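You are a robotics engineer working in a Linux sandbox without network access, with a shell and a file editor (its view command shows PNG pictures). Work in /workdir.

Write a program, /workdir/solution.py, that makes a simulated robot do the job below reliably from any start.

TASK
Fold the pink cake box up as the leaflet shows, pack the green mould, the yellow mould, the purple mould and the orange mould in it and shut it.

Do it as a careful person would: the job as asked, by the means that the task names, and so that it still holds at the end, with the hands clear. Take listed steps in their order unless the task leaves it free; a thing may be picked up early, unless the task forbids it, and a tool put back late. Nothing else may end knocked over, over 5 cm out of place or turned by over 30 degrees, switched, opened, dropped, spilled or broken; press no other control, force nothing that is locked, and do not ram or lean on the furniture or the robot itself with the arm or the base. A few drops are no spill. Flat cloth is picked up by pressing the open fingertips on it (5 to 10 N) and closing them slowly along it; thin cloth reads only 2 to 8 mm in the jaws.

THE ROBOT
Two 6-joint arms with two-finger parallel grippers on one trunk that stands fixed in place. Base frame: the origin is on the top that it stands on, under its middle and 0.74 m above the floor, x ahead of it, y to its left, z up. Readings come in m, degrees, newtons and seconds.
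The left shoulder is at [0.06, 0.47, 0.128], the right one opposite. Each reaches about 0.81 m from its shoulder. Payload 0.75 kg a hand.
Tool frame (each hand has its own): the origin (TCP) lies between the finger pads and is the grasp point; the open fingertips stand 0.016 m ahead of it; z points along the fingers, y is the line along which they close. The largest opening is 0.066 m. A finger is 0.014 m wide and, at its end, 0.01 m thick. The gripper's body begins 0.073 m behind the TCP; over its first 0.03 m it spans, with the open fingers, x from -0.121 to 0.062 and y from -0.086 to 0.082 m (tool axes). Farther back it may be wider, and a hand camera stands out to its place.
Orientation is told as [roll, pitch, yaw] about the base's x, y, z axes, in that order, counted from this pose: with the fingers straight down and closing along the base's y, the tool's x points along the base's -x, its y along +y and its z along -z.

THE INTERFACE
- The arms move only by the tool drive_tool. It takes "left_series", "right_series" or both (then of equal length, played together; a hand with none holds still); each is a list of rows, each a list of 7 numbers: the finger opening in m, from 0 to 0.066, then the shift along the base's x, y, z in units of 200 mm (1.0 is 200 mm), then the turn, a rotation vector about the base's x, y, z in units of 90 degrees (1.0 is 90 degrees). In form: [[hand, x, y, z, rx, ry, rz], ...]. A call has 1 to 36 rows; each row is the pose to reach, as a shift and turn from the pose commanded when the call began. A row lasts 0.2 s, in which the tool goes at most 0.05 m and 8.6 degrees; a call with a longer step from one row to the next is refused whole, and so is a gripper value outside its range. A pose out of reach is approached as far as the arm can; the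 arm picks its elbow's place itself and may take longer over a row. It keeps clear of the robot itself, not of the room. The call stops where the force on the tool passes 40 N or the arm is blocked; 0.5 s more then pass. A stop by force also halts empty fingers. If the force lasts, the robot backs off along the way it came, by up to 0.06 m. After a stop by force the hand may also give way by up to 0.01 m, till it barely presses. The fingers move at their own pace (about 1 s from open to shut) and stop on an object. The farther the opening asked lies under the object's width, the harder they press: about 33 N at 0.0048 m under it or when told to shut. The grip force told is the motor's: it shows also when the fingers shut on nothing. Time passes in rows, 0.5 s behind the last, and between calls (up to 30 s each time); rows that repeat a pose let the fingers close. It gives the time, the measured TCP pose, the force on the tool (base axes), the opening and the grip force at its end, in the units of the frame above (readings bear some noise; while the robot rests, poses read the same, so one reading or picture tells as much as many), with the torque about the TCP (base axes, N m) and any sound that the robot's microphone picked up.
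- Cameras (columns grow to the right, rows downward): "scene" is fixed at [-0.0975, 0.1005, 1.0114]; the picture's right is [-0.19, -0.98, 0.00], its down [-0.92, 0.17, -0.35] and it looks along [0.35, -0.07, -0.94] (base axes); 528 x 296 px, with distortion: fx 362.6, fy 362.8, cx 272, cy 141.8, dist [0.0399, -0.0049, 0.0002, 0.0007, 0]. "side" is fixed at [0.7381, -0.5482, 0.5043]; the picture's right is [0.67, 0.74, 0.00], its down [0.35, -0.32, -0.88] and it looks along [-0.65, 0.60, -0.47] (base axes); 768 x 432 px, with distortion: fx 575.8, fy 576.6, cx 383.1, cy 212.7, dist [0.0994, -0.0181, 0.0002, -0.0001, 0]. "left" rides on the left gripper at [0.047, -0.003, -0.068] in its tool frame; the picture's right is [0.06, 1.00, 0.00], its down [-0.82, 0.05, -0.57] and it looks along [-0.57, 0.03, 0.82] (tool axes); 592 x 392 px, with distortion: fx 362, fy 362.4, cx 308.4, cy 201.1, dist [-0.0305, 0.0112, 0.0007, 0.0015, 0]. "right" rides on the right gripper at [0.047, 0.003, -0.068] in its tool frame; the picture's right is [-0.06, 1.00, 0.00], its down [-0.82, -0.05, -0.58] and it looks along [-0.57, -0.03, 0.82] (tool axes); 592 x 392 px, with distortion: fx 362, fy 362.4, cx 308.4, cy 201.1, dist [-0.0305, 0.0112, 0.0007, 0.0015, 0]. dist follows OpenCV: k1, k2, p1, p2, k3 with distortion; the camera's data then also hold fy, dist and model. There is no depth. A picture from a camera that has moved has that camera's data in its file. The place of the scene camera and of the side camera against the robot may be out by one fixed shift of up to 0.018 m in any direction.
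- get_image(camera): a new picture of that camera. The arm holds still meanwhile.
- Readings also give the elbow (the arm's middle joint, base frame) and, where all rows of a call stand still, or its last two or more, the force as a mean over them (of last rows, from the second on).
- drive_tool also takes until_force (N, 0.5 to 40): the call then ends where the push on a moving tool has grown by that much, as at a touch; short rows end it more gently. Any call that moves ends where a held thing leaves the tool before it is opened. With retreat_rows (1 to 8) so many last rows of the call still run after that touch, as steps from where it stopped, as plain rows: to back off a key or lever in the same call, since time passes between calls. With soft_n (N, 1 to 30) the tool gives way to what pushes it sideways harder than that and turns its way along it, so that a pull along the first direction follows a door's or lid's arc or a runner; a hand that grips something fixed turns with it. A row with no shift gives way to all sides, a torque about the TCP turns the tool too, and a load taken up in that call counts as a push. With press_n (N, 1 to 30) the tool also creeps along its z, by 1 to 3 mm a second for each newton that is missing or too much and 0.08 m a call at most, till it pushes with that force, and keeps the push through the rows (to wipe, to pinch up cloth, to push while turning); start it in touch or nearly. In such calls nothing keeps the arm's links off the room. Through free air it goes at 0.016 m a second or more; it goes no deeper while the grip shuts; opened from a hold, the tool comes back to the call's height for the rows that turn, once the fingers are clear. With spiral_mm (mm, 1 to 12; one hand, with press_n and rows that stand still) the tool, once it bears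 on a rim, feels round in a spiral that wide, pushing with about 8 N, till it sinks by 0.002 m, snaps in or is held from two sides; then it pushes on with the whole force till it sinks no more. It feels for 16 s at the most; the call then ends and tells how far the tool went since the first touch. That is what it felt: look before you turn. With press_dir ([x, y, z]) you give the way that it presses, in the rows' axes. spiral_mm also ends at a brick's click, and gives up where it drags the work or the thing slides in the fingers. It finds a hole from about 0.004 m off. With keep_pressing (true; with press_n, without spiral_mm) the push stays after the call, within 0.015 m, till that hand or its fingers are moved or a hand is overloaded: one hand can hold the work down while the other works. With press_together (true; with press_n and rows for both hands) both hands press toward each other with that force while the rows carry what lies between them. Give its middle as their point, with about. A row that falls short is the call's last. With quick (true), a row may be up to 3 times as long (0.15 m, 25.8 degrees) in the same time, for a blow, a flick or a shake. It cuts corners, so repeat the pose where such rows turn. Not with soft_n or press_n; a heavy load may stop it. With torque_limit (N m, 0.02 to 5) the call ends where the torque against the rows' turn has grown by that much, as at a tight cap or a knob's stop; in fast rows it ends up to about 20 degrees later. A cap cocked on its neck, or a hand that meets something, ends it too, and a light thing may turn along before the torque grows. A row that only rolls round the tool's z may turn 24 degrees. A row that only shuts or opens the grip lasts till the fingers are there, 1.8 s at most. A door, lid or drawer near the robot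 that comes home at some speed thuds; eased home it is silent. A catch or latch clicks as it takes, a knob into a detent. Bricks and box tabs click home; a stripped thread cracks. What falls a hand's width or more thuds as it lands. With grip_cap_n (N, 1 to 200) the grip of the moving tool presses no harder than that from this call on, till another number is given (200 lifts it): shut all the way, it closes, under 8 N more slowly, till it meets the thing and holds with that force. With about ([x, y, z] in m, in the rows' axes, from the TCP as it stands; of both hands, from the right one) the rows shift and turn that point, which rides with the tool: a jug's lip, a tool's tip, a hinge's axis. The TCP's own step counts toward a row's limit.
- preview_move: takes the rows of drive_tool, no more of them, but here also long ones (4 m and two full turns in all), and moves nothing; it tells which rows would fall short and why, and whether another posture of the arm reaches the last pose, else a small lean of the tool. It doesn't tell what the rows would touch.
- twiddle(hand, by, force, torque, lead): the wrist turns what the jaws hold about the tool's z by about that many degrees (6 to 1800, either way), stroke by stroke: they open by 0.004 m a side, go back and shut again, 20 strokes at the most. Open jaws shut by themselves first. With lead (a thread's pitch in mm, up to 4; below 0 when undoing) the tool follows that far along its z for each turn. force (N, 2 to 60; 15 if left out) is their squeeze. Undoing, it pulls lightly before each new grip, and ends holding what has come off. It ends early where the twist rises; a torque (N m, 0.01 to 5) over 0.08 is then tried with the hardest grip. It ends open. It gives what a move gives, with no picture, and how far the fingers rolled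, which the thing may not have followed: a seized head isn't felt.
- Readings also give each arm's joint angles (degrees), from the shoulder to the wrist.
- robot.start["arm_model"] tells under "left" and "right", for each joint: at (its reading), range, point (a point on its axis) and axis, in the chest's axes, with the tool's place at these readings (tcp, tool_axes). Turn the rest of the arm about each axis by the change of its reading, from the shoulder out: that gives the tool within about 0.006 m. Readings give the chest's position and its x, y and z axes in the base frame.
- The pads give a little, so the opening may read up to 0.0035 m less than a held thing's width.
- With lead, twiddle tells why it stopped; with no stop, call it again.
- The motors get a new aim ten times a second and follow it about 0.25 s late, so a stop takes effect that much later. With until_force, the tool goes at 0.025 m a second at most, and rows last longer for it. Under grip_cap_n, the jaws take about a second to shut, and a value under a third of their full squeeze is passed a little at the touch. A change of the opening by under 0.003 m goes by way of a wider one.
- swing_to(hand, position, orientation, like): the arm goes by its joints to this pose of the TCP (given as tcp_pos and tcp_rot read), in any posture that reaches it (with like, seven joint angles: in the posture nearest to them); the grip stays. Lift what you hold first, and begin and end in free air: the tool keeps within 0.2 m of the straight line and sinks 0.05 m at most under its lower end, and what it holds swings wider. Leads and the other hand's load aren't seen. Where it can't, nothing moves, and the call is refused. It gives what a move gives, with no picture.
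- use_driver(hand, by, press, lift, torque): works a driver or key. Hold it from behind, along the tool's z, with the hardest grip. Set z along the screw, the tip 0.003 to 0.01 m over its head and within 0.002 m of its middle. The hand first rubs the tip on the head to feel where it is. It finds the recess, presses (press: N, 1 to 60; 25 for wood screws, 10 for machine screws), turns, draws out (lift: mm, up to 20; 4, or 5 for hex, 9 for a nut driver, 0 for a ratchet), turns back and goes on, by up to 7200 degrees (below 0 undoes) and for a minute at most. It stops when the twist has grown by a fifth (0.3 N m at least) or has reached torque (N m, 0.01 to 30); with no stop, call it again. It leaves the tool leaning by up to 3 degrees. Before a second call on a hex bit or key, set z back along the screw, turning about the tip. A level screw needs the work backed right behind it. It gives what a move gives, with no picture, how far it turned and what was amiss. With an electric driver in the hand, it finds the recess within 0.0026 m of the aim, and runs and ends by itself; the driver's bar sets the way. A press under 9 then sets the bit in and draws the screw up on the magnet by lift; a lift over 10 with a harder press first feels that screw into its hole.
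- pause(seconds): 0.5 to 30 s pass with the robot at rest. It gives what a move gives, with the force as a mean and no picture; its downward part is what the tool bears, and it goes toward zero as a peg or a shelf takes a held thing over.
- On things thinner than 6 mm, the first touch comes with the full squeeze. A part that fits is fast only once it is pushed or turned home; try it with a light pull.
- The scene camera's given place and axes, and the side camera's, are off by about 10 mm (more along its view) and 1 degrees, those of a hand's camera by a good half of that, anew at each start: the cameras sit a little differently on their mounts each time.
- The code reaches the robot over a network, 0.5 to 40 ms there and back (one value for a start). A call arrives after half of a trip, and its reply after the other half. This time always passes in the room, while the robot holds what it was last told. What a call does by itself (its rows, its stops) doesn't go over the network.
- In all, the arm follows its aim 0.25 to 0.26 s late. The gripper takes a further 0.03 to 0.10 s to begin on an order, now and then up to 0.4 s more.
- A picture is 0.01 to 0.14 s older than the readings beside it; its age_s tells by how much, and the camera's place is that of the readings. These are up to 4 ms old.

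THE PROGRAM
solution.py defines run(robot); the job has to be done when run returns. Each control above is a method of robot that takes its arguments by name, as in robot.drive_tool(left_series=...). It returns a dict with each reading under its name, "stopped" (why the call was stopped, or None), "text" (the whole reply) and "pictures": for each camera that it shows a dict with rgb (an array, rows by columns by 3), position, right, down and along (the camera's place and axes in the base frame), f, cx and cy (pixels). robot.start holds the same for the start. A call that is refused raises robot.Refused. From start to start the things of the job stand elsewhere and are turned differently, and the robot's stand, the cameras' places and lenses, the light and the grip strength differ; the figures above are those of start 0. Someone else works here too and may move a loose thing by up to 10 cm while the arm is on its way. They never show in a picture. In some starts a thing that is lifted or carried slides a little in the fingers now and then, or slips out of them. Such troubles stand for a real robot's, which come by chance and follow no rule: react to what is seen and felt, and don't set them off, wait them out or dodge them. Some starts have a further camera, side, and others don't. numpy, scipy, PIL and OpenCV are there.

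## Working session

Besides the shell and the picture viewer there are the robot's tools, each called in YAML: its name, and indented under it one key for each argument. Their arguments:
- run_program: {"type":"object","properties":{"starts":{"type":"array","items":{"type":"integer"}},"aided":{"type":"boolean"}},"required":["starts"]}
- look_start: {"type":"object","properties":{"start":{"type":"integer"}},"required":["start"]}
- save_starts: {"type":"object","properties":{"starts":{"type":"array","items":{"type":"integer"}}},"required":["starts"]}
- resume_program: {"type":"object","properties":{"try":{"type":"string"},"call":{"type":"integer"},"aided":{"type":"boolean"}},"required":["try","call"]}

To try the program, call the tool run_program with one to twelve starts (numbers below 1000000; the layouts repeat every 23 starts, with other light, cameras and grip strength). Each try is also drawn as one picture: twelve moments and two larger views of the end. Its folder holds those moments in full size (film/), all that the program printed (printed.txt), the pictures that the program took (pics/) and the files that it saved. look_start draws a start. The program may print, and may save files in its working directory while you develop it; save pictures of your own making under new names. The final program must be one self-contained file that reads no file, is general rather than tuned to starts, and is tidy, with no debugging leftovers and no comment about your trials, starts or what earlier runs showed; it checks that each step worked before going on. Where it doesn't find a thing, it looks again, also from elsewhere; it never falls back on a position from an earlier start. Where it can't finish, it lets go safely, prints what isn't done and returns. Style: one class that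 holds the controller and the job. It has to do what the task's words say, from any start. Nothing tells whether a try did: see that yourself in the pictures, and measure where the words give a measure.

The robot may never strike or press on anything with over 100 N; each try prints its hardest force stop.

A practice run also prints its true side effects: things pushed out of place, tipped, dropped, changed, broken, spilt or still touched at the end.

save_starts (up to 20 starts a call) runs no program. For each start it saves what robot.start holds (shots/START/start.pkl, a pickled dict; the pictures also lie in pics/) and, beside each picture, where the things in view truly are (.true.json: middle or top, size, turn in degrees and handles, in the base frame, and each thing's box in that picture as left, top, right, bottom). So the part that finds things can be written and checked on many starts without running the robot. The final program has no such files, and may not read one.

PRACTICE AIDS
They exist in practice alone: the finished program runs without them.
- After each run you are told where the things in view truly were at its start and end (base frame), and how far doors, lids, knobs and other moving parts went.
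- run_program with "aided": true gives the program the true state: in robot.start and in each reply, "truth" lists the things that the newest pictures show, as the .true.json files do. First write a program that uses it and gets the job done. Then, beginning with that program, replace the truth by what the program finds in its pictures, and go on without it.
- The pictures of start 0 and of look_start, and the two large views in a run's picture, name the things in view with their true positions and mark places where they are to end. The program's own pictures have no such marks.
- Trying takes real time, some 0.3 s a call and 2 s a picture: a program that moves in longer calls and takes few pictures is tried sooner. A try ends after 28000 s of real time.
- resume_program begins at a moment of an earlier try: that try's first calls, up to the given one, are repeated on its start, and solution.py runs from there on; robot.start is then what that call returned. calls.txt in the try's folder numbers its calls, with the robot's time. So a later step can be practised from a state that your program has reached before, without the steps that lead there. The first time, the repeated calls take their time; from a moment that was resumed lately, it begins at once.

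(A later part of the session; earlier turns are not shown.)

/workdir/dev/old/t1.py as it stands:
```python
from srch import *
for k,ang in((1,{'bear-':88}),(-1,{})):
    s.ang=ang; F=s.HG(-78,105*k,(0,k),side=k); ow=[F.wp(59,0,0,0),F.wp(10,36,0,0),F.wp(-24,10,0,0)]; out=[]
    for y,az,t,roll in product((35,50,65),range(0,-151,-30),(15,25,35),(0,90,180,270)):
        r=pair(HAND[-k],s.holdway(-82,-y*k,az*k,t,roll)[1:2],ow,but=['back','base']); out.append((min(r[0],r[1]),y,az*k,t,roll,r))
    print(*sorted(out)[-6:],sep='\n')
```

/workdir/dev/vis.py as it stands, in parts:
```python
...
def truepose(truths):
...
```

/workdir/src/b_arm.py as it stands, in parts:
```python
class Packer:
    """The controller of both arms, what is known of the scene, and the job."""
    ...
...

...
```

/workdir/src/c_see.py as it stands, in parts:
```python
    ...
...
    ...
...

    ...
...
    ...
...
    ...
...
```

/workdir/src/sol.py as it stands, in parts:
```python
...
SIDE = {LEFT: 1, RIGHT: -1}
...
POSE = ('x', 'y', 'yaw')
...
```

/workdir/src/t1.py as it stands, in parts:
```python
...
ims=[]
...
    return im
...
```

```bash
        twist, roll = np.arctan2(m[1, 2], m[0, 2]), np.arctan2(m[2, 1], -m[2, 0])
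        pitch = np.arccos(np.clip(m[2, 2], -1, 1))
        both = np.degrees([[-k * swing, lift - crank, bend + crank, flip - k * twist, j * pitch,
                            flip - k * roll] for j, flip in ((1, 0), (-1, np.pi))])
        if near is None:
            return (both[0] + 180) % 360 - 180
        both = (both - near + 180) % 360 - 180
        return near + both[np.abs(both).sum(1).argmin()]

    def margin(self, hand, q):
        """How far the joints are from their limits and from singular postures."""
        q = q - self.vector(hand + ' joints')
        low, high = self.limits[hand]
        return min((q - low).min(), (high - q).min(), abs(q[4]) - 6, .7 * (q[2] - 23))

    def weight(self, hand, q):
        """The torque of the arm's own weight on shoulder and elbow, in N m."""
        tip, axes, (_, shoulder, elbow, wrist, _, _), lines = self.chain(hand, q)
        masses = np.array([.79, .32, .41, .115, .6])
        places = np.array([shoulder + .74 * (elbow - shoulder), elbow + .53 * (wrist - elbow),
                           elbow + .83 * (wrist - elbow), wrist + 47 * axes[:, 2],
                           tip + axes @ (-28, 0, -111)])
        ahead = np.cross(lines[1], Z) * 9.81e-3
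        return np.array([0, masses @ (places - shoulder) @ ahead,
                         masses[1:] @ (places[1:] - elbow) @ ahead, 0, 0, 0])

    def vector(self, owner):
        return np.array([self.est[owner, i] for i in range(6)])

    def joint_error(self, hand, weight):
        """True joint angles less those that the motors read."""
        return self.vector(hand + ' joints') + self.vector(hand + ' flex') * (weight - [0, 6, 3, 0, 0, 0])

    def read_joints(self, hand):
        axes = Rotation.from_euler('xyz', self.reading[hand + '_tcp_rot'], degrees=True).as_matrix() @ DOWN
        tip = np.multiply(self.reading[hand + '_tcp_pos'], 1000) + TIP * axes[:, 2]
        return self.solve(hand, Way(tip, axes), np.array(self.reading[hand + '_joint angles'])[JOINTS])

    def true_joints(self, hand):
        q = self.read_joints(hand)
        return q + self.joint_error(hand, self.weight(hand, q))

    def opening(self, hand):
        return 1000 * self.reading[hand + '_finger_gap']

    def aim(self, hand):
        return Way(*self.tool(hand, self.joints[hand]), self.gap[hand], self.push[hand])

    def motor(self, hand, q, trend, push):
        """The joints to command so that the soft arm truly stands at q and exerts a force."""
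        tip, _, points, lines = self.chain(hand, q)
        weight = self.weight(hand, q)
        return (q - self.joint_error(hand, weight) - .16 * weight
                + (FRICTION + .052 * abs(weight)) * trend
                + np.cross(lines, tip - points) @ push / 1000 / STIFFNESS)

    def tcp(self, hand, q):
        tip, axes = self.tool(hand, q)
        return tip - TIP * axes[:, 2], axes

    # ---- Motion

    def call(self, control, **arguments):
        self.reading = getattr(self.robot, control)(**arguments)
        self.clicks += self.reading['text'].count('click')
        return self.reading['stopped']

    def wait(self, seconds):
        self.call('pause', seconds=seconds)

    def anchor(self, hand):
        """Rows are relative to the last command, so set that to a known pose."""
        q = self.motor(hand, self.joints[hand], self.trend[hand], self.push[hand])
        place, axes = self.command[hand] = self.tcp(hand, q)
        angles = Rotation.from_matrix(axes @ DOWN).as_euler('xyz', degrees=True)
        for _ in range(3):
            if not self.call('swing_to', hand=hand, position=(place / 1000).tolist(),
                             orientation=angles.tolist(), like=np.insert(q, 2, 0).tolist()):
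                break

    def play(self, tracks, **options):
        """Drive the hands along tracks of equal length, made of joints, opening and force."""
        rows = {h: [] for h in tracks}
        for h, track in tracks.items():
            if self.command[h] is None:
                self.anchor(h)
            last, trend = self.joints[h], self.trend[h]
            for q, gap, push in track:
                last, trend = q, np.clip(trend + (q - last) / .1, -1, 1)
                rows[h].append((self.tcp(h, self.motor(h, q, trend, push)), gap, q, trend, push))
        done, total = 0, len(track)
        while done < total:
            series = {h + '_series': [[float(np.clip(gap, 0, OPEN)) / 1000,
                                       *((place - self.command[h][0]) / 200).tolist(),
                                       *(between(self.command[h][1], axes) / 90).tolist()]
                                      for (place, axes), gap, *_ in rows[h][done:done + 36]]
                      for h in rows}
            stop = self.call('drive_tool', **series, **options)
            row = re.search(r'row (\d+)', stop or '')
            done = min(total, done + (max(1, int(row[1])) if row else 36))
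            blocked = stop and 'left the tool' not in stop
            for h in rows:
                self.command[h], self.gap[h], self.joints[h], self.trend[h], self.push[h] = rows[h][done - 1]
                if blocked:
                    self.joints[h], self.trend[h], self.push[h] = self.true_joints(h), np.zeros(6), 0 * Z
            if stop or 'out of reach' in self.reading['text']:
                for h in sorted(SIDE, key=lambda h: h not in rows):
                    self.anchor(h)
            if blocked:
                raise RuntimeError(stop)

    def track(self, hand, ways, speed):
        last, q, track = self.aim(hand), self.joints[hand], []
        for way in ways:
            rotation = between(last.axes, way.axes)
            count = max(1, int(np.ceil(max(norm(way.tip - last.tip) / (.2 * speed), norm(rotation) / 7,
                                           abs(way.gap - last.gap) / 12, norm(way.push - last.push) / 5))))
            for u in np.arange(1, count + 1) / count:
                q = self.solve(hand, Way(last.tip + u * (way.tip - last.tip), spin(u * rotation) @ last.axes), q)
                track.append((q, last.gap + u * (way.gap - last.gap), last.push + u * (way.push - last.push)))
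            last = way
        return track

    def move(self, hand, *ways, speed=80, rest=0):
        """Go straight from way point to way point; `speed` is in mm/s and `rest` in rows."""
        track = self.track(hand, ways, speed)
        self.play({hand: track + track[-1:] * rest})

    def move_both(self, ways, speed):
        tracks = {h: [] for h in SIDE}
        saved = dict(self.joints), dict(self.gap), dict(self.push)
        for pair in zip(ways[LEFT], ways[RIGHT]):
            parts = {h: self.track(h, [way], speed) for h, way in zip(SIDE, pair)}
            count = max(map(len, parts.values()))
            for h, (*_, end) in parts.items():
                begin = self.joints[h], self.gap[h], self.push[h]
                tracks[h] += zip(*[line(a, b, count + 1)[1:] for a, b in zip(begin, end)])
                self.joints[h], self.gap[h], self.push[h] = end
        self.joints, self.gap, self.push = saved
        self.play(tracks)

    def withdraw(self, hand, distance, gap):
        way = self.aim(hand)._replace(gap=gap)
        self.move(hand, way)
        self.move(hand, backed(way, distance), speed=150)

    def lift(self, hand, height):
        way = self.aim(hand)
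        self.move(hand, moved(way, 0), moved(way, height * Z), speed=60)

    # ---- Planning

    def clearance(self, hand, q, gap, skip=0, touch=(), alone=False):
        """The arm's distance from the nearest obstacle that it is not meant to touch."""
        tip, axes, joints, _ = self.chain(hand, q)
        points = np.r_[hand_points(tip, axes, gap, skip), tip + self.load[hand] @ axes.T]
        forearm, (x, _, z) = line(joints[2], joints[3], 12), points.T
        leaflet = min(self.edge, 380) - 430
        gaps = [np.hypot((x - self.edge).clip(0), z.clip(0)).min(),
                np.maximum((x - leaflet) * sin(55) + z * cos(55), z - 260).min(),
                to_segment(points, *POLE[::2]) - 20, to_segment(points, *POLE[:2]) - 40,
                to_segment(forearm, *POLE[::2]) - 50,
                to_segment(points, joints[0] - 120 * Z, joints[0] - 50 * Z) - 93]
        if np.isfinite(self.est['x']):
            for name, place in self.placed().items():
                gaps.append(to_panel(forearm, name, *place) - 30)
                if name not in touch:
                    gaps.append(to_panel(points, name, *place))
        gaps += [np.hypot((norm(points[:, :2] - foot[:2]) - 22).clip(0), (z - foot[2] - 21).clip(0)).min()
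                 for colour, foot in self.moulds.items() if colour not in touch]
        if not alone:
            other = OTHER[hand]
            tip, axes, joints, _ = self.chain(other, self.joints[other])
            gaps += [to_hand(points, tip, axes, self.gap[other]), to_segment(points, *joints[2:4]) - 35,
                     to_hand(forearm, tip, axes, self.gap[other]) - 35]
        return min(gaps)

    def rate(self, hand, ways, margin=12, room=12, skip=2, **options):
        """The worst share of the wanted joint margin and clearance along some way points."""
        q, worst = None, np.inf
        for way in ways:
            q = self.solve(hand, way, q)
            worst = min(worst, self.margin(hand, q) / margin,
                        self.clearance(hand, q, way.gap, skip, **options) / room)
        return worst

    def choose(self, hand, plan, choices, part=slice(None), **options):
        """The way points of the first choice that is roomy enough, or else of the best one."""
        best = -np.inf, None
        for choice in choices:
            ways = plan(*choice)
            best = max(best, (self.rate(hand, ways[part], **options), ways), key=lambda b: b[0])
            if best[0] >= 1:
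                break
        return best[1]

    def routes(self, hand, start, goal):
        """Corners, in joint angles, of ever wider routes between two postures."""
        low, high = self.limits[hand] + self.vector(hand + ' joints')

        def raised(q, height):
            tip, axes = self.tool(hand, q)
            q = self.solve(hand, Way(np.r_[tip[:2], max(height, tip[2])], axes), q)
            return np.clip(q, np.maximum(low + 3, [-180, -180, 28, -180, -180, -180]), high - 3)

        for z in (0, 60, 100, 150, 200, 260, 320):
            yield start, raised(start, z), raised(goal, z), goal
        for x, y, z in ((360, 300, 150), (360, 300, 280), (200, 300, 280), (300, 200, 330)):
            via = self.solve(hand, Way(np.array([x, y * SIDE[hand], z]), DOWN))
            for first, last in product((0, 100, z), repeat=2):
                yield start, raised(start, first), via, raised(goal, last), goal

    def travel(self, hand, way, rest=0):
        """Go to a way point through free air, by the first route that keeps clear of everything."""
        start, goal = self.joints[hand], self.solve(hand, way)
        ends = [(self.tool(hand, q)[0], self.clearance(hand, q, gap) - 2)
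                for q, gap in ((start, self.gap[hand]), (goal, way.gap))]

        def slack(q, gap):
            tip = self.tool(hand, q)[0]
            return self.clearance(hand, q, gap) - min(20, *[room + .15 * norm(tip - p) for p, room in ends])

        best = -np.inf, []
        for corners in self.routes(hand, start, goal):
            track = []
            for leg, (a, b) in enumerate(zip(corners, corners[1:])):
                (p, r), (p1, r1) = self.tool(hand, a), self.tool(hand, b)
                count = int(np.ceil(max(norm(p1 - p) / 45, abs(b - a).max() / 15, norm(between(r, r1)) / 15) - 1e-3))
                for u in np.linspace(0, 1, count + 2)[1:] if count > 0 else ():
                    opened = np.clip(leg - 1 + u, 0, 1)
                    track.append((a + (b - a) * (u + sin(90 * u) ** 2) / 2,
                                  self.gap[hand] + opened * (way.gap - self.gap[hand]), 0 * Z))
            track, worst, last = track[:-1] + [(goal, way.gap, 0 * Z)], np.inf, start
            for q, gap, _ in track:
                worst, last = min(worst, *[slack(p, gap) for p in line(last, q, 4)[1:]]), q
                if worst <= best[0]:
                    break
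            else:
                best = worst, track
            if best[0] >= 0:
                break
        self.play({hand: best[1] + best[1][-1:] * rest}, quick=True)

    def park(self, hand):
        self.travel(hand, Way(np.array([330, 400 * SIDE[hand], 200]), DOWN, OPEN))

E
cat > c_see.py <<'E'
    # ---- The box's model

    def placed(self, angles=()):
        """Axes and origin that take each panel from the flat blank to the base frame."""
        est, angles = self.est, dict(angles)
        places = {'base': (turn(Z, est['yaw']), np.array([est['x'], est['y'], 0]))}
        for name, panel in PANELS.items():
            if panel.parent:
                fold = turn((panel.out[1], -panel.out[0], 0), angles.get(name, est[name]))
                axes, origin = places[panel.parent]
                places[name] = axes @ fold, origin + axes @ (panel.hinge - fold @ panel.hinge)
        return places

    def on_panel(self, name, x, y, z, angles=()):
        axes, origin = self.placed(angles)[name]
        return origin + axes @ (x, y, z), axes

    def on_box(self, x, y, z):
        return self.on_panel('base', x, y, z)[0]

    def turned(self, axes):
        """Axes or a direction given in the box frame, in the base frame."""
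        return turn(Z, self.est['yaw']) @ axes

    # ---- Vision

    def develop(self, camera, picture):
        """An undistorted picture with its redness and a vote on each pixel: pink, not or unknown."""
        lens = np.array([[picture['f'], 0, picture['cx']], [0, picture['fy'], picture['cy']], [0, 0, 1]])
        rgb = picture['rgb'].astype(np.float32)
        rgb, inside = (cv2.undistort(image, lens, np.asarray(picture['dist'])) for image in (rgb, 0 * rgb[..., 0] + 1))
        red, green, blue = cv2.GaussianBlur(rgb, (0, 0), .6).transpose(2, 0, 1)
        pinkness = (.65 * red + .35 * blue - green) / ((red + green + blue) / 3 + 20)
        vote = np.where(red > 248, np.clip((pinkness - .01) / .02, 0, 1), np.clip((pinkness - .08) / .04, -1, 1))
        vote[blue < .6 * green] = -1
        self.pictures += 1
        view = SimpleNamespace(
            camera=camera, name=self.pictures, lens=lens, rgb=rgb, redness=red - green, vote=vote,
            place=1000 * np.asarray(picture['position']),
            axes=Rotation.from_matrix(np.c_[picture['right'], picture['down'], picture['along']]).as_matrix())
        hidden = (inside < .99).astype(np.uint8)
        balls = [(p, 22) for p in line(*POLE[::2], 30)] + [(20 * Z, 48)]
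        for h in SIDE:
            tip, axes, joints, _ = self.chain(h, self.true_joints(h))
            if h == camera:
                view.joints = self.read_joints(h)
                view.weight = self.weight(h, view.joints)
                dark = (rgb.max(2) < 75).astype(np.uint8)
                hidden |= cv2.dilate(cv2.morphologyEx(dark, cv2.MORPH_OPEN, np.ones((11, 11))), np.ones((11, 11)))
            else:
                balls += [(p, 14) for p in hand_points(tip, axes, self.opening(h))]
                balls += [(p, 48) for a, b in (joints[1:3], joints[2:4]) for p in line(a, b, 14)]
        centres, radii = map(np.array, zip(*balls))
        place, axes = self.camera(view)
        for pixel, radius, depth in zip(self.project(view, centres), radii, (centres - place) @ axes[:, 2]):
            if depth > 2 * radius:
                cv2.circle(hidden, tuple(map(int, pixel)), int(lens[0, 0] * radius / depth + 1), 1, -1)
        view.hidden = hidden > 0
        view.vote[view.hidden] = 0
        return view

    def photograph(self, camera):
        return self.develop(camera, self.robot.get_image(camera=camera)['pictures'][camera])

    def camera(self, view):
        """Where the camera truly was: its place and axes, with the estimated errors taken out."""
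        place, axes = view.place, view.axes
        if view.camera in SIDE:
            read, true = (self.tool(view.camera, view.joints + error)
                          for error in (0, self.joint_error(view.camera, view.weight)))
            change = true[1] @ read[1].T
            place, axes = true[0] + change @ (place - read[0]), change @ axes
        error = self.vector(view.camera) + self.vector(view.name)
        return place + axes @ error[3:], axes @ spin(error[:3])

    def project(self, view, points):
        place, axes = self.camera(view)
        local = (points - place) @ axes @ view.lens.T
        return local[..., :2] / np.maximum(local[..., 2:], 20)

    def rays(self, view, pixels):
        place, axes = self.camera(view)
        return place, np.c_[pixels, np.ones(len(pixels))] @ np.linalg.inv(view.lens).T @ axes.T

    def outline(self, view, placed):
        """The pixels that the box would cover."""
        corners = [origin + (PANELS[name].outline + 1.5 * Z) @ axes.T for name, (axes, origin) in placed.items()]
        pixels = (16 * self.project(view, np.concatenate(corners))).astype(np.int32)
        mask = np.zeros(view.vote.shape, np.uint8)
        for polygon in np.split(pixels, np.cumsum([len(c) for c in corners])[:-1]):
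            cv2.fillConvexPoly(mask, polygon, 1, shift=4)
        return mask > 0

    def overlap(self, views):
        """The pink area that the box explains less the other area that it covers, in cm²."""
        placed = self.placed()
        return sum(view.vote[self.outline(view, placed)].sum()
                   * (norm(view.place - placed['base'][1]) / view.lens[0, 0] / 10) ** 2 for view in views)

    def search(self, views, spreads, rounds=4):
        """Coarse fit: change one estimate at a time, in ever smaller steps, while the overlap grows."""
        start = {key: self.est[key] for key in spreads}

        def score():
            return self.overlap(views) - sum(((self.est[k] - start[k]) / spreads[k]) ** 2 for k in spreads) / 2

        best = score()
        for size in .5 ** np.arange(rounds):
            for _ in range(6):
                before = best
                for key, way in product(spreads, (size, -size)):
                    self.est[key] += way * spreads[key]
                    value = score()
                    if value > best:
                        best = value
                    else:
                        self.est[key] -= way * spreads[key]
                if best == before:
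                    break
        return best

    def marks(self, chosen):
        """Pairs of points along the panels' edges, in the base frame."""
        axes, origins = map(np.array, zip(*self.placed().values()))
        return origins[OWNERS[chosen], None] + np.einsum('nij,nkj->nki', axes[OWNERS[chosen]], MARKS[chosen])

    def match(self, view, reach):
        """Where the picture shows the edges at which the model's pink ends, within `reach` pixels."""
        placed, chosen = self.placed(), np.arange(len(MARKS))
        pixels, ahead = self.project(view, self.marks(chosen)).transpose(1, 0, 2)
        normals = unit((ahead - pixels) @ [[0, -1], [1, 0]])
        chosen = chosen[((pixels > 0) & (pixels < view.vote.shape[::-1])).all(1)]

        def pink(offset):
            return meets_pink(*self.rays(view, pixels[chosen] + offset * normals[chosen]), placed)

        normals[chosen[pink(.05)]] *= -1
        for offset in (-.05, .05, -2.5, .9):
            chosen = chosen[pink(offset) == (offset < 0)]
        pixels, normals, steps = pixels[chosen], normals[chosen], np.arange(-reach - 1, reach + 1.1, .5)
        across = (pixels[:, None] + normals[:, None] * steps[:, None]).transpose(2, 0, 1)[::-1]
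        redness = map_coordinates(np.where(view.hidden, np.nan, view.redness), across, order=1, cval=np.nan)
        fall, steps = np.nan_to_num(redness[:, :-4] - redness[:, 4:]), steps[2:-2]
        peak = (fall * np.exp(-(steps / reach) ** 2 / 2)).argmax(1).clip(1, len(steps) - 2)
        before, most, after = (fall[np.arange(len(peak)), peak + i] for i in (-1, 0, 1))
        offset = steps[peak] + (before - after) / np.minimum(before - 2 * most + after, -1e-6) / 4
        good = (most > 10) & (np.minimum(before, after) > 0) & (abs(offset - steps[peak]) < 1)
        view.expected = np.isfinite(redness[:, len(steps) // 2 + 2]).sum()
        view.edges = chosen[good], (pixels + offset[:, None] * normals)[good], normals[good]

    def misfit(self, view):
        chosen, found, normals = view.edges
        return ((self.project(view, self.marks(chosen)[:, 0]) - found) * normals).sum(1)

    def adjust(self, views, priors, scale):
        """One robust Gauss-Newton step on the matched edges; `priors` holds means and spreads."""
        keys = list(priors)
        means, spreads = np.array([priors[key] for key in keys]).T
        normal, slope = np.diag(spreads ** -2), (np.array([self.est[key] for key in keys]) - means) / spreads ** 2
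        for view in views:
            misfit = self.misfit(view)
            jacobian = np.zeros((len(keys), len(misfit)))
            for i, key in enumerate(keys):
                if isinstance(key, str) or key[0] == view.name or view.camera in str(key[0]):
                    self.est[key] += .01
                    jacobian[i] = (self.misfit(view) - misfit) / .01
                    self.est[key] -= .01
            weighted = jacobian / (1 + (misfit / scale) ** 2)
            normal, slope = normal + weighted @ jacobian.T, slope + weighted @ misfit
        for key, step in zip(keys, np.linalg.solve(normal, slope)):
            self.est[key] -= step
        return dict(zip(keys, np.sqrt(np.diag(np.linalg.inv(normal)))))

    def refine(self, views, priors, reaches=(12, 8, 5, 3, 3)):
        """Fine fit on the edges. Gives how unsure each estimate remains."""
        for reach in reaches:
            for view in views:
                self.match(view, reach if view.camera in SIDE else max(2, reach // 2))
            for _ in range(2):
                doubt = self.adjust(views, priors, reach / 4)
        return doubt

    def support(self, view):
        """The share of the edges that the picture should show which lie where the model has them."""
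        return (abs(self.misfit(view)) < 1.5).sum() / max(view.expected, 30)

    def wobble(self, owner, angle, shift):
        """Priors for the six errors of a camera or of a single view."""
        return {(owner, i): (0, spread) for i, spread in enumerate([angle] * 3 + [shift] * 3)}

    def priors(self, spreads):
        return {key: (self.est[key], spread) for key, spread in spreads.items()}

    def viewpoint(self, hand, target, azimuth, lean, distance, roll):
        """The way point from which the hand's camera sees a target between the open fingers."""
        place, axes = self.mount[hand]
        toward = -tilt(azimuth, lean)[:, 2]
        camera = frame(-toward, turn(Z, roll) @ X) @ turn(X, -6)
        axes = camera @ axes.T
        return Way(target + distance * toward - axes @ place, axes, OPEN)

    def view_from(self, hand, way):
        self.travel(hand, way, rest=2)
        return self.photograph(hand)

    def find_blank(self, view):
        """Locate the flat blank anywhere on the table."""
        rows, columns = np.nonzero(view.vote > .5)
        eye, rays = self.rays(view, np.c_[columns, rows])
        points = eye - rays * eye[2] / rays[:, 2:]
        points = points[(points[:, 0] > -60) & (points[:, 0] < 500) & (abs(points[:, 1]) < 450)]
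        if len(points) < 500:
            return False
        results = []
        for yaw in range(-180, 180, 30):
            self.est.update(zip(POSE, (*(np.median(points, 0) + turn(Z, yaw) @ X * 55)[:2], yaw)))
            results.append((self.search([view], dict(x=30, y=30, yaw=12)), [self.est[key] for key in POSE]))
        self.est.update(zip(POSE, max(results)[1]))
        self.refine([view], self.priors(dict(x=10, y=10, yaw=3)) | self.wobble(view.name, 1, 10))
        return self.support(view) > .5

    def survey(self, hand, count=9):
        """Pictures of the flat blank from postures that differ as much as they can."""
        postures, chosen = [], []
        for azimuth, (lean, distance), roll in product(range(0, 360, 45), ((15, 330), (42, 270)), range(0, 360, 45)):
            way = self.viewpoint(hand, self.on_box(-25, 40 * SIDE[hand], 0), azimuth, lean, distance, roll)
            q = self.solve(hand, way)
            if self.margin(hand, q) > 14 and abs(q[3]) < 110 and self.clearance(hand, q, OPEN) > 50:
                postures.append((q * (3, 2, 2, 1.5, 1.5, .8), way))
        last = self.joints[hand] * (3, 2, 2, 1.5, 1.5, .8)
        for _ in range(min(count, len(postures))):
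            chosen.append(max(postures, key=lambda p: min(norm(p[0] - q) for q in [c[0] for c in chosen] or [last])))
        views = []
        while chosen:
            last, way = chosen.pop(np.argmin([abs(q - last).max() for q, _ in chosen]))
            views.append(self.view_from(hand, way))
        self.park(hand)
        return views

    def calibrate(self, scene, views):
        """Fit the errors of the joints and cameras together with the blank's pose."""
        for view in views:
            self.search([view], {(view.name, i): spread for i, spread in enumerate((4, 4, 4, 15, 15, 15))}, 5)
            self.refine([view], self.wobble(view.name, 5, 30))
        views = [view for view in views if self.support(view) > .5]
        if min(sum(view.camera == h for view in views) for h in SIDE) < 5:
            return False
        priors = self.priors(dict(x=20, y=20, yaw=3)) | self.wobble('scene', 1, 10) | self.wobble(scene.name, .002, .02)
        for h in SIDE:
            priors |= self.wobble(h, .6, 5) | {(h + ' flex', i): (0, .08) for i in (1, 2)}
            priors |= {(h + ' joints', i): (0, spread) for i, spread in enumerate((2, 1, 1, 2.5, 2, 2))}
        for view in views:
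            priors |= self.wobble(view.name, .2, .7)
        for scale in (3, 3, 2):
            self.adjust([scene] + views, priors, scale)
        self.refine([scene] + views, priors, (3,))
        return True

    def find_edge(self, views):
        """The table's front edge: the x at which the colour changes all along y."""
        xs, ys = self.est['x'] + np.arange(-20, 330), np.arange(-450, 450, 5)
        found = []
        for view in views:
            pixels = self.project(view, np.stack(np.broadcast_arrays(xs[:, None], ys, 0), -1)).astype(np.float32)
            colour = np.where((view.hidden | (view.vote > 0))[..., None], np.nan, view.rgb)
            colour = cv2.remap(colour / (colour.sum(2, keepdims=True) + 30), pixels, None, cv2.INTER_LINEAR,
                               borderValue=(np.nan,) * 3)
            change = colour[6:] - colour[:-6]
            seen = np.isfinite(change[..., 0]).sum(1)
            strength = norm(np.nansum(change, 1)) / (seen + 20)
            x = xs[strength.argmax() + 3]
            if strength.max() > .015:
                found.append((view.place[0] < x, x))
        behind = [x for sees_top, x in found if sees_top]
        return np.median(behind if len(behind) > 2 else [x for _, x in found] or [np.inf])

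    def sight(self, view, colour, near=None):
        """The ray to the middle of a mould's patch, or None if the view has no whole one."""
        hue, saturation, value = cv2.cvtColor(view.rgb / 255, cv2.COLOR_RGB2HSV).transpose(2, 0, 1)
        width = 13 if colour in ('yellow', 'orange') else 25
        mask = ((abs(hue - HUES[colour]) < width) & (saturation > .5) & (value > .12)).astype(np.uint8)
        best = .5, None
        for contour in cv2.findContours(cv2.morphologyEx(mask, cv2.MORPH_CLOSE, np.ones((3, 3))),
                                        cv2.RETR_EXTERNAL, cv2.CHAIN_APPROX_NONE)[0]:
            hull = cv2.moments(cv2.convexHull(contour))
            if hull['m00'] > 30:
                eye, (ray,) = self.rays(view, [[hull['m10'] / hull['m00'], hull['m01'] / hull['m00']]])
                depth = (25 - eye[2]) / ray[2]
                size = np.sqrt(hull['m00'] / np.pi) * depth / view.lens[0, 0] / 21
                if -150 < (eye + depth * ray)[0] < self.edge + 10 and abs(size - 1) < best[0]:
                    best = abs(size - 1), (eye, unit(ray))
        return best[1]

    def note_moulds(self, view):
        """Update the moulds that a view shows; one that seems not to have moved keeps its place."""
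        seen = []
        for colour in HUES:
            sight = self.sight(view, colour)
            if sight:
                foot = sight[0] + sight[1] * (25 - sight[0][2]) / sight[1][2] - 17 * Z
                if norm(foot - self.moulds.get(colour, np.inf)) > 12:
                    self.moulds[colour] = foot
                seen.append(colour)
        return seen

E
cat a_head.py b_arm.py c_see.py > sol.py
cat > t1.py <<'E'
import sys,pickle,time; sys.path.insert(0,'../dev')
from sol import *
import lay
EDGE=[.348,.35,.354,.366,.352,.384,.3,.412,.314,.422,.336,.378,.266,.372,.358,.362,.38,.368,.416,.42,.362,.338,.356]
np.set_printoptions(precision=1,suppress=True,linewidth=200)
ims=[]
def draw(s,v):
    im=cv2.resize(v.rgb.clip(0,255).astype(np.uint8)[...,::-1],None,fx=2,fy=2); im[cv2.resize(v.hidden.astype(np.uint8),None,fx=2,fy=2)>0]//=2
    ch,f,n=v.edges; r=s.misfit(v)
    for p,e in zip(f,r): cv2.circle(im,(int(2*p[0]+1),int(2*p[1]+1)),1,(0,255,0) if abs(e)<1 else (0,0,255),-1)
    return im
if __name__=='__main__':
  for n in range(23):
    st=pickle.load(open(f'/workdir/shots/{n}/start.pkl','rb')); s=Packer(SimpleNamespace(start=st)); t=time.time()
    v=s.develop('scene',st['pictures']['scene']); ok=s.find_blank(v); tr=lay.things(n); b=[x for x in tr if x['name']=='pink cake box'][0]
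    s.edge=s.find_edge([v]); s.note_moulds(v); M=np.array([x['centre'] for x in tr if x['name']=='mould'])*1e3
    print(n,ok,'%.2f'%s.support(v),v.expected,np.array([s.est[k] for k in POSE])-[b['centre'][0]*1e3,b['centre'][1]*1e3,b['yaw']-90],'edge',round(s.edge),EDGE[n],{c:round(norm(M[:,:2]-p[:2]).min()) for c,p in s.moulds.items()},'%.1fs'%(time.time()-t))
    if n in(1,2,14,17): ims.append(draw(s,v))
  cv2.imwrite('../tmp/v.png',np.vstack([np.hstack(ims[:2]),np.hstack(ims[2:])]))
E
python3 t1.py
```

```text
0 True 0.88 271 [-7.1 -6.6 -0.2] edge 352 0.348 {'green': 7, 'yellow': 8, 'purple': 9, 'orange': 7} 1.0s
1 True 0.96 221 [ -5.9 -11.6   0.3] edge 355 0.35 {'green': 13, 'yellow': 14, 'purple': 14, 'orange': 14} 1.4s
2 True 0.92 192 [-13.3  12.   -0. ] edge 352 0.354 {'green': 20, 'yellow': 19, 'purple': 20, 'orange': 19} 1.4s
3 True 0.99 296 [ 4.5  1.9 -0.3] edge 366 0.366 {'green': 6, 'yellow': 4, 'purple': 5, 'orange': 4} 1.2s
4 True 0.97 307 [-10.1  -4.2  -0.7] edge 354 0.352 {'green': 8, 'yellow': 9, 'purple': 8, 'orange': 9} 1.3s
5 True 0.98 323 [ 22.5 -12.9   0.1] edge 385 0.384 {'green': 23, 'yellow': 23, 'purple': 23, 'orange': 22} 1.2s
6 True 0.97 279 [ -7.3 -12.8   0.3] edge 304 0.3 {'green': 15, 'yellow': 15, 'purple': 15, 'orange': 16} 1.2s
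7 True 0.97 372 [ 3.  -7.4 -1.1] edge 415 0.412 {'green': 9, 'yellow': 12, 'purple': 10, 'orange': 12} 1.4s
8 True 0.95 299 [14.6 25.8  0.8] edge 326 0.314 {'green': 29, 'yellow': 28, 'purple': 31, 'orange': 28} 1.0s
9 True 0.94 309 [ 8.6 -9.4 -0.4] edge 420 0.422 {'green': 10, 'yellow': 10, 'purple': 11, 'orange': 10} 1.0s
10 True 0.94 291 [-24.1  21.5   0.3] edge 338 0.336 {'green': 35, 'yellow': 35, 'purple': 36, 'orange': 36} 0.9s
11 True 0.95 308 [15.9  3.3 -0.6] edge 379 0.378 {'green': 19, 'yellow': 19, 'purple': 19, 'orange': 17} 1.0s
12 True 0.97 339 [  8.4 -14.7  -0.8] edge 270 0.266 {'green': 16, 'yellow': 17, 'purple': 16, 'orange': 15} 1.0s
13 True 0.93 230 [13.3 13.2 -0.9] edge 374 0.372 {'green': 21, 'yellow': 20, 'purple': 20, 'orange': 20} 1.2s
14 True 0.95 289 [-1.4  9.9  0.4] edge 361 0.358 {'green': 13, 'yellow': 13, 'purple': 11, 'orange': 13} 1.3s
15 True 0.94 205 [ 7.6  8.2 -0.6] edge 370 0.362 {'green': 15, 'yellow': 14, 'purple': 16, 'orange': 14} 1.4s
16 True 0.95 271 [19.1  7.7 -0.3] edge 379 0.38 {'green': 20, 'yellow': 20, 'purple': 21, 'orange': 21} 1.5s
17 True 0.95 204 [11.   0.3 -0.2] edge 371 0.368 {'green': 10, 'yellow': 10, 'purple': 10, 'orange': 12} 1.0s
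18 True 0.98 322 [-1.1 10.9 -0.3] edge 413 0.416 {'green': 12, 'yellow': 13, 'purple': 13, 'orange': 12} 1.4s
19 True 0.98 311 [12.   1.5  0.2] edge 421 0.42 {'green': 7, 'yellow': 9, 'purple': 7, 'orange': 8} 1.5s
20 True 0.98 373 [5.4 6.  0.1] edge 366 0.362 {'green': 10, 'yellow': 8, 'purple': 10, 'orange': 9} 1.3s
21 True 0.95 280 [-25.2  -5.2  -0.1] edge 339 0.338 {'green': 27, 'yellow': 26, 'purple': 26, 'orange': 26} 1.0s
22 True 0.93 384 [  2.4 -16.3   0.9] edge 360 0.356 {'green': 15, 'yellow': 16, 'purple': 15, 'orange': 15} 1.3s
```

```bash
cd /workdir/src; cat > t2.py <<'E'
from t1 import *
from vis import truepose
for run in('006_start9','006_start11'):
  d=pickle.load(open(f'../runs/{run}/log.pkl','rb')); c,B=truepose([l['truth'] for l in d['log']]); tp=np.array([c[0]*1e3,c[1]*1e3,np.degrees(np.arctan2(B[1,0],B[0,0]))])
  for sub in(slice(0,None,3),slice(1,None,3),slice(2,None,3),slice(None)):
    s=Packer(SimpleNamespace(start=d['start'])); t=time.time(); sc=s.develop('scene',d['start']['pictures']['scene']); s.find_blank(sc); s.est.update({(sc.name,i):0 for i in range(6)})
    V=[]
    for l in d['log'][sub]: s.reading=l['r']; V.append(s.develop(l['h'],l['pic']))
    ok=s.calibrate(sc,V); print(run,ok,len(V),'pose err',np.array([s.est[k] for k in POSE])-tp,'edge',s.find_edge([sc]+V),s.find_edge([sc]),'%.0fs'%(time.time()-t),'sup',np.array([s.support(v)*100 for v in [sc]+V]).round().astype(int)[:17])
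    print('   scene',s.vector('scene'),'own',np.std([s.vector(v.name) for v in V],0).round(2).tolist())
    for h in SIDE: print('  ',h,s.vector(h+' joints'),s.vector(h),s.vector(h+' flex')[1:3].round(2).tolist())
  ims+=[draw(s,v) for v in V[3::14]][:3]
cv2.imwrite('../tmp/v.png',cv2.resize(np.vstack([np.hstack(ims[:3]),np.hstack(ims[3:])]),None,fx=.55,fy=.55,interpolation=cv2.INTER_AREA))
E
python3 t2.py
```

```text
Traceback (most recent call last):
  File "/workdir/src/t2.py", line 9, in <module>
    ok=s.calibrate(sc,V); print(run,ok,len(V),'pose err',np.array([s.est[k] for k in POSE])-tp,'edge',s.find_edge([sc]+V),s.find_edge([sc]),'%.0fs'%(time.time()-t),'sup',np.array([s.support(v)*100 for v in [sc]+V]).round().astype(int)[:17])
  File "/workdir/src/sol.py", line 775, in calibrate
    self.refine([view], self.wobble(view.name, 5, 30))
    ~~~~~~~~~~~^^^^^^^^^^^^^^^^^^^^^^^^^^^^^^^^^^^^^^^
  File "/workdir/src/sol.py", line 711, in refine
    doubt = self.adjust(views, priors, reach / 4)
  File "/workdir/src/sol.py", line 690, in adjust
    normal, slope = np.diag(spreads ** -2), (np.array([self.est[key] for key in keys]) - means) / spreads ** 2
                            ~~~~~~~~^^~~~
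ValueError: Integers to negative integer powers are not allowed.
```

View /workdir/tmp/v.png

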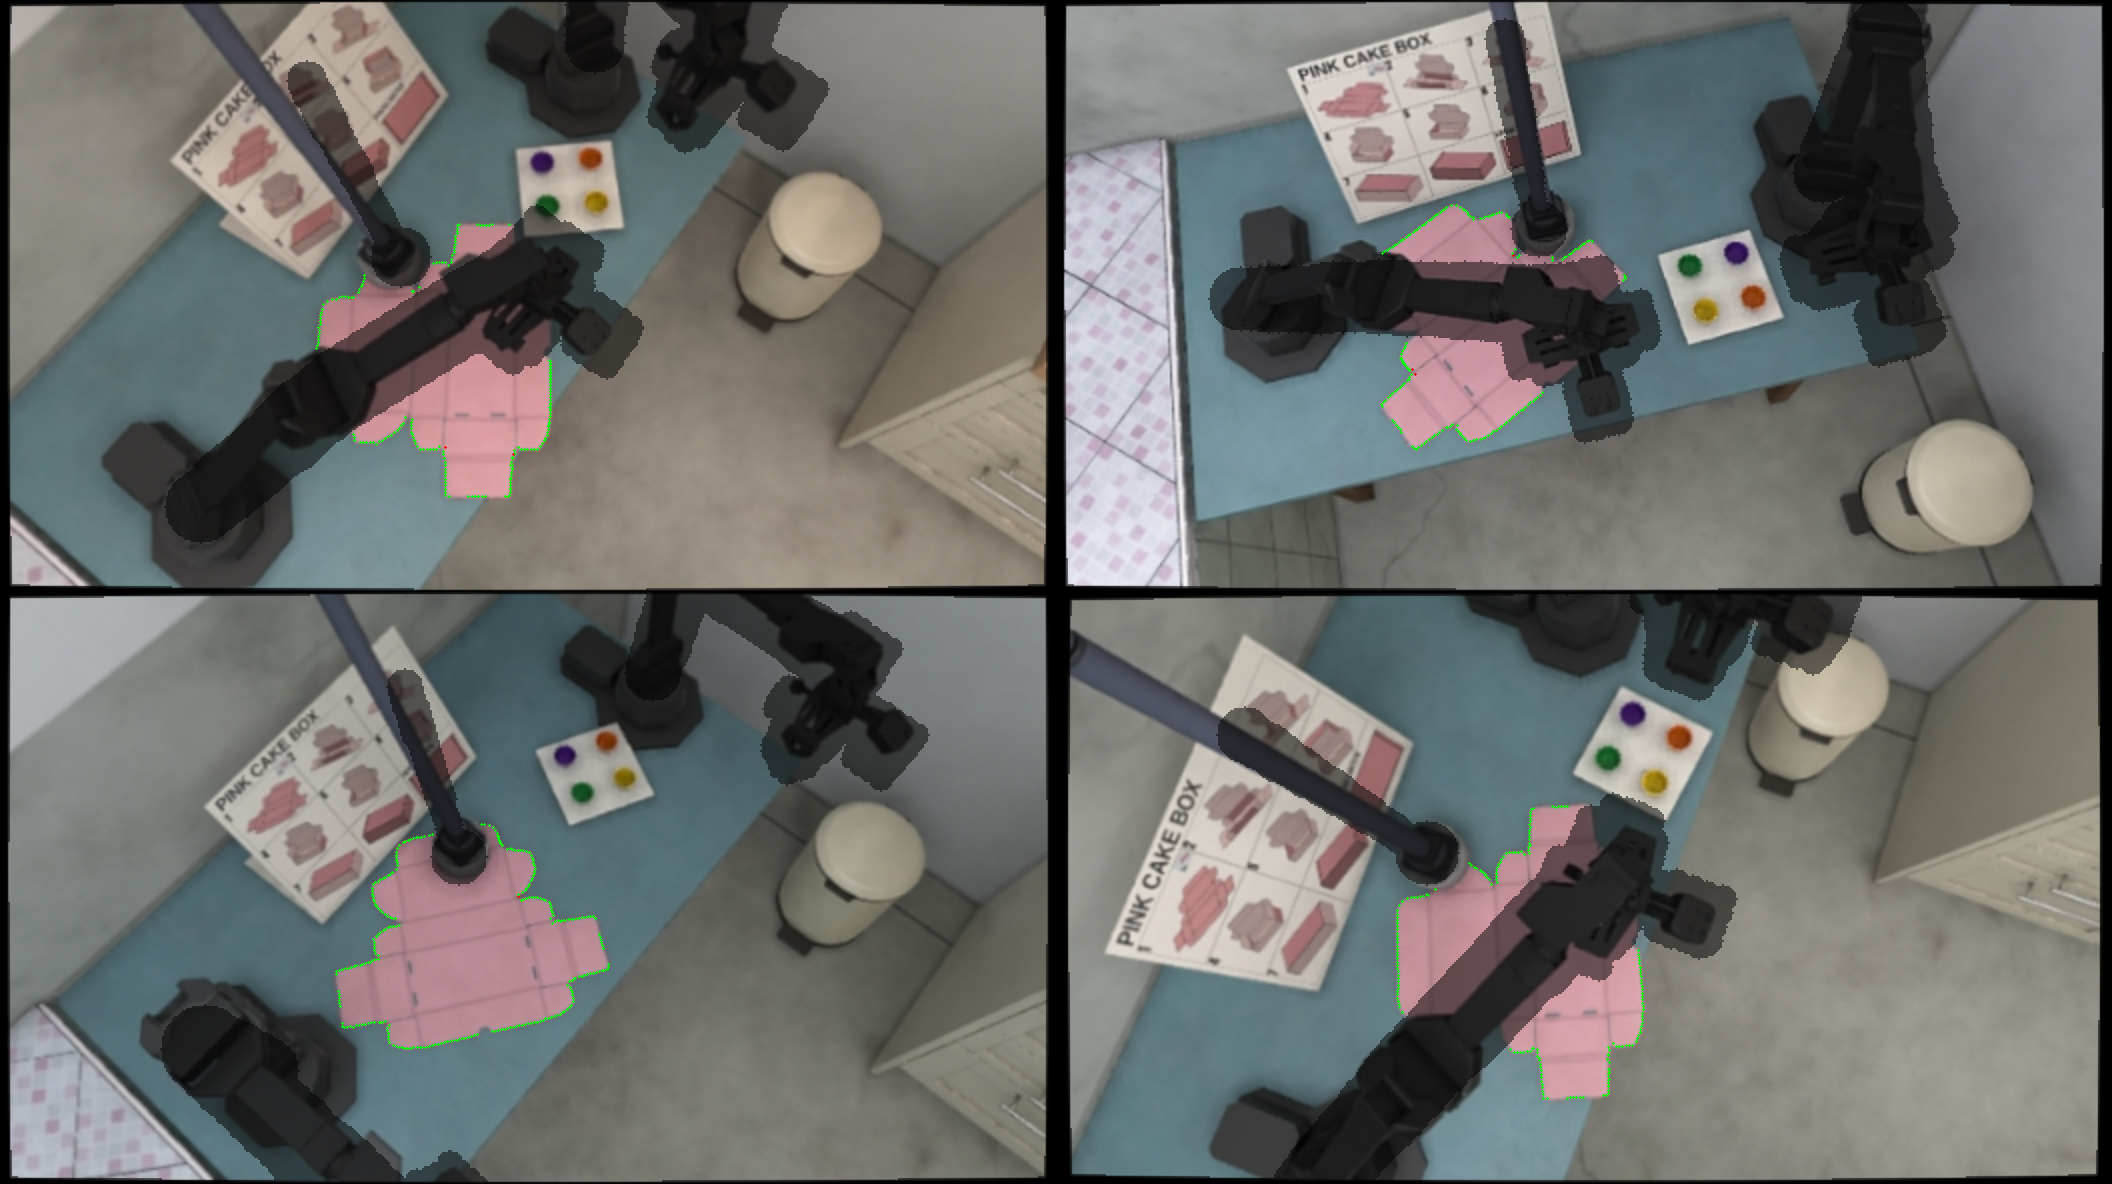

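```bash
cd /workdir/src; sed -i 's/np.array(\[priors\[key\] for key in keys\]).T/np.array([priors[key] for key in keys], float).T/' c_see.py; cat a_head.py b_arm.py c_see.py > sol.py; export OMP_NUM_THREADS=1; python3 t2.py
```

```text
006_start9 True 16 pose err [ 4.4  0.1 -0.3] edge 411.7831011347804 415.7831011347804 11s sup [ 94  93 100  96  97  95  92  98  83  93  98  94  94  83  88  84  97]
   scene [  0.3   0.5  -0.2   2.5  -2.8 -10.5] own [0.1, 0.09, 0.13, 0.27, 0.31, 0.41]
   left [ 0.9  0.9 -1.  -1.7 -0.7 -0. ] [-0.1 -0.  -0.1  3.4  0.9  7. ] [-0.01, -0.01]
   right [-0.5  0.2 -0.   1.2 -0.3 -0.6] [-0.3  0.  -0.1  5.7 -0.7  7. ] [-0.05, 0.01]
006_start9 True 16 pose err [2.1 1.2 0.1] edge 411.4617342246651 413.4617342246651 11s sup [94 94 94 99 99 90 87 99 95 79 95 10 81 95 98 94 79]
   scene [ 0.3  0.5 -0.5  3.2 -3.7 -9.9] own [0.13, 0.09, 0.16, 0.24, 0.34, 0.56]
   left [ 1.   0.3 -0.4 -1.8 -0.9  0.5] [-0.5 -0.  -0.1  2.7 -1.8  8.5] [0.02, 0.02]
   right [-0.1  0.3 -0.1  1.  -0.3 -0.6] [-0.1 -0.1 -0.2  6.4  0.3  6.7] [-0.09, -0.01]
006_start9 True 16 pose err [ 4.8  0.4 -0. ] edge 413.21466387166373 416.21466387166373 10s sup [94 86 93 83 95 97 91 95 87 97 88 97 84 97 92 97 95]
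   scene [  0.3   0.5  -0.5   2.8  -2.4 -10.7] own [0.12, 0.08, 0.1, 0.23, 0.3, 0.51]
   left [ 0.7  0.8 -0.8 -1.7 -0.9  0.2] [-0.3  0.1 -0.   2.8 -0.1  7. ] [0.0, -0.0]
   right [-0.5  0.1  0.   1.  -0.4 -0.8] [-0.2 -0.1 -0.2  5.9 -0.9  7.6] [-0.02, 0.01]
006_start9 True 48 pose err [ 5.1  0.1 -0.1] edge 413.5036864260455 416.5036864260455 37s sup [ 94  94  94  86 100  95  93  96  98  82  99  99  95  95  90  97  92]
   scene [  0.3   0.5  -0.3   2.6  -2.3 -10.8] own [0.13, 0.1, 0.13, 0.28, 0.38, 0.54]
   left [ 0.8  0.8 -1.  -1.7 -0.8  0.1] [-0.3  0.1 -0.   3.  -0.2  7.7] [-0.01, 0.02]
   right [-0.5  0.2 -0.   1.1 -0.4 -0.7] [-0.2 -0.1 -0.2  6.1 -0.3  7.2] [-0.04, 0.01]
006_start11 True 16 pose err [ 7.5 -0.9 -0.3] edge 366.3016410992078 370.3016410992078 12s sup [94 93 82 94 66 81 82 71 96 99 96 96 99 98 98 95 97]
   scene [ 0.2  0.1 -0.3 -5.5 -4.6  7.6] own [0.06, 0.05, 0.06, 0.21, 0.2, 0.27]
   left [ 1.2  0.5 -0.8 -1.9 -2.3 -0.6] [-0.1 -0.1 -0.   2.2 -0.4  3.7] [0.01, -0.0]
   right [ 1.   0.4 -0.8 -3.5 -1.1 -1.4] [-0.2  0.5  0.3 -2.7  2.6 -0.6] [-0.05, -0.0]
006_start11 True 16 pose err [ 7.8 -0.9 -0.2] edge 367.118956075171 370.618956075171 13s sup [94 87 86 84 81 95 75 86 80 92 96 98 92 90 94 98 96]
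   scene [ 0.2  0.1 -0.5 -5.2 -4.6  7.6] own [0.06, 0.09, 0.08, 0.2, 0.19, 0.4]
   left [ 1.1  0.4 -0.7 -1.8 -2.4 -0.4] [-0.2 -0.1 -0.1  1.9 -0.8  3.9] [0.01, -0.01]
   right [ 1.1  0.4 -0.8 -3.6 -1.2 -1.6] [-0.5  0.6  0.3 -4.1  0.9 -1. ] [-0.09, 0.02]
006_start11 True 16 pose err [ 6.7 -1.2 -0.1] edge 365.5051549903301 369.5051549903301 16s sup [94 82 73 82 83 76 88 82 98 96 97 97 93 93 98 98 96]
   scene [ 0.3  0.1 -0.6 -5.4 -5.4  8. ] own [0.03, 0.07, 0.09, 0.28, 0.23, 0.44]
   left [ 1.3  0.4 -0.9 -1.9 -2.2 -0.2] [-0.1 -0.1 -0.1  1.5 -0.8  4.7] [0.02, -0.01]
   right [ 1.2  0.4 -0.7 -3.7 -1.2 -1.3] [-0.4  0.5  0.2 -2.5  1.9 -1.4] [-0.02, 0.0]
006_start11 True 48 pose err [ 7.3 -1.1 -0.2] edge 366.14841240331845 370.14841240331845 34s sup [94 93 83 82 82 86 72 94 82 82 65 81 82 81 95 76 82]
   scene [ 0.2  0.1 -0.5 -5.4 -4.9  7.8] own [0.06, 0.07, 0.08, 0.28, 0.24, 0.4]
   left [ 1.2  0.5 -0.9 -1.9 -2.2 -0.4] [-0.1 -0.1 -0.1  1.9 -0.6  4.3] [0.01, -0.01]
   right [ 1.1  0.4 -0.8 -3.6 -1.2 -1.4] [-0.4  0.5  0.3 -3.1  1.8 -1.2] [-0.07, 0.02]
```

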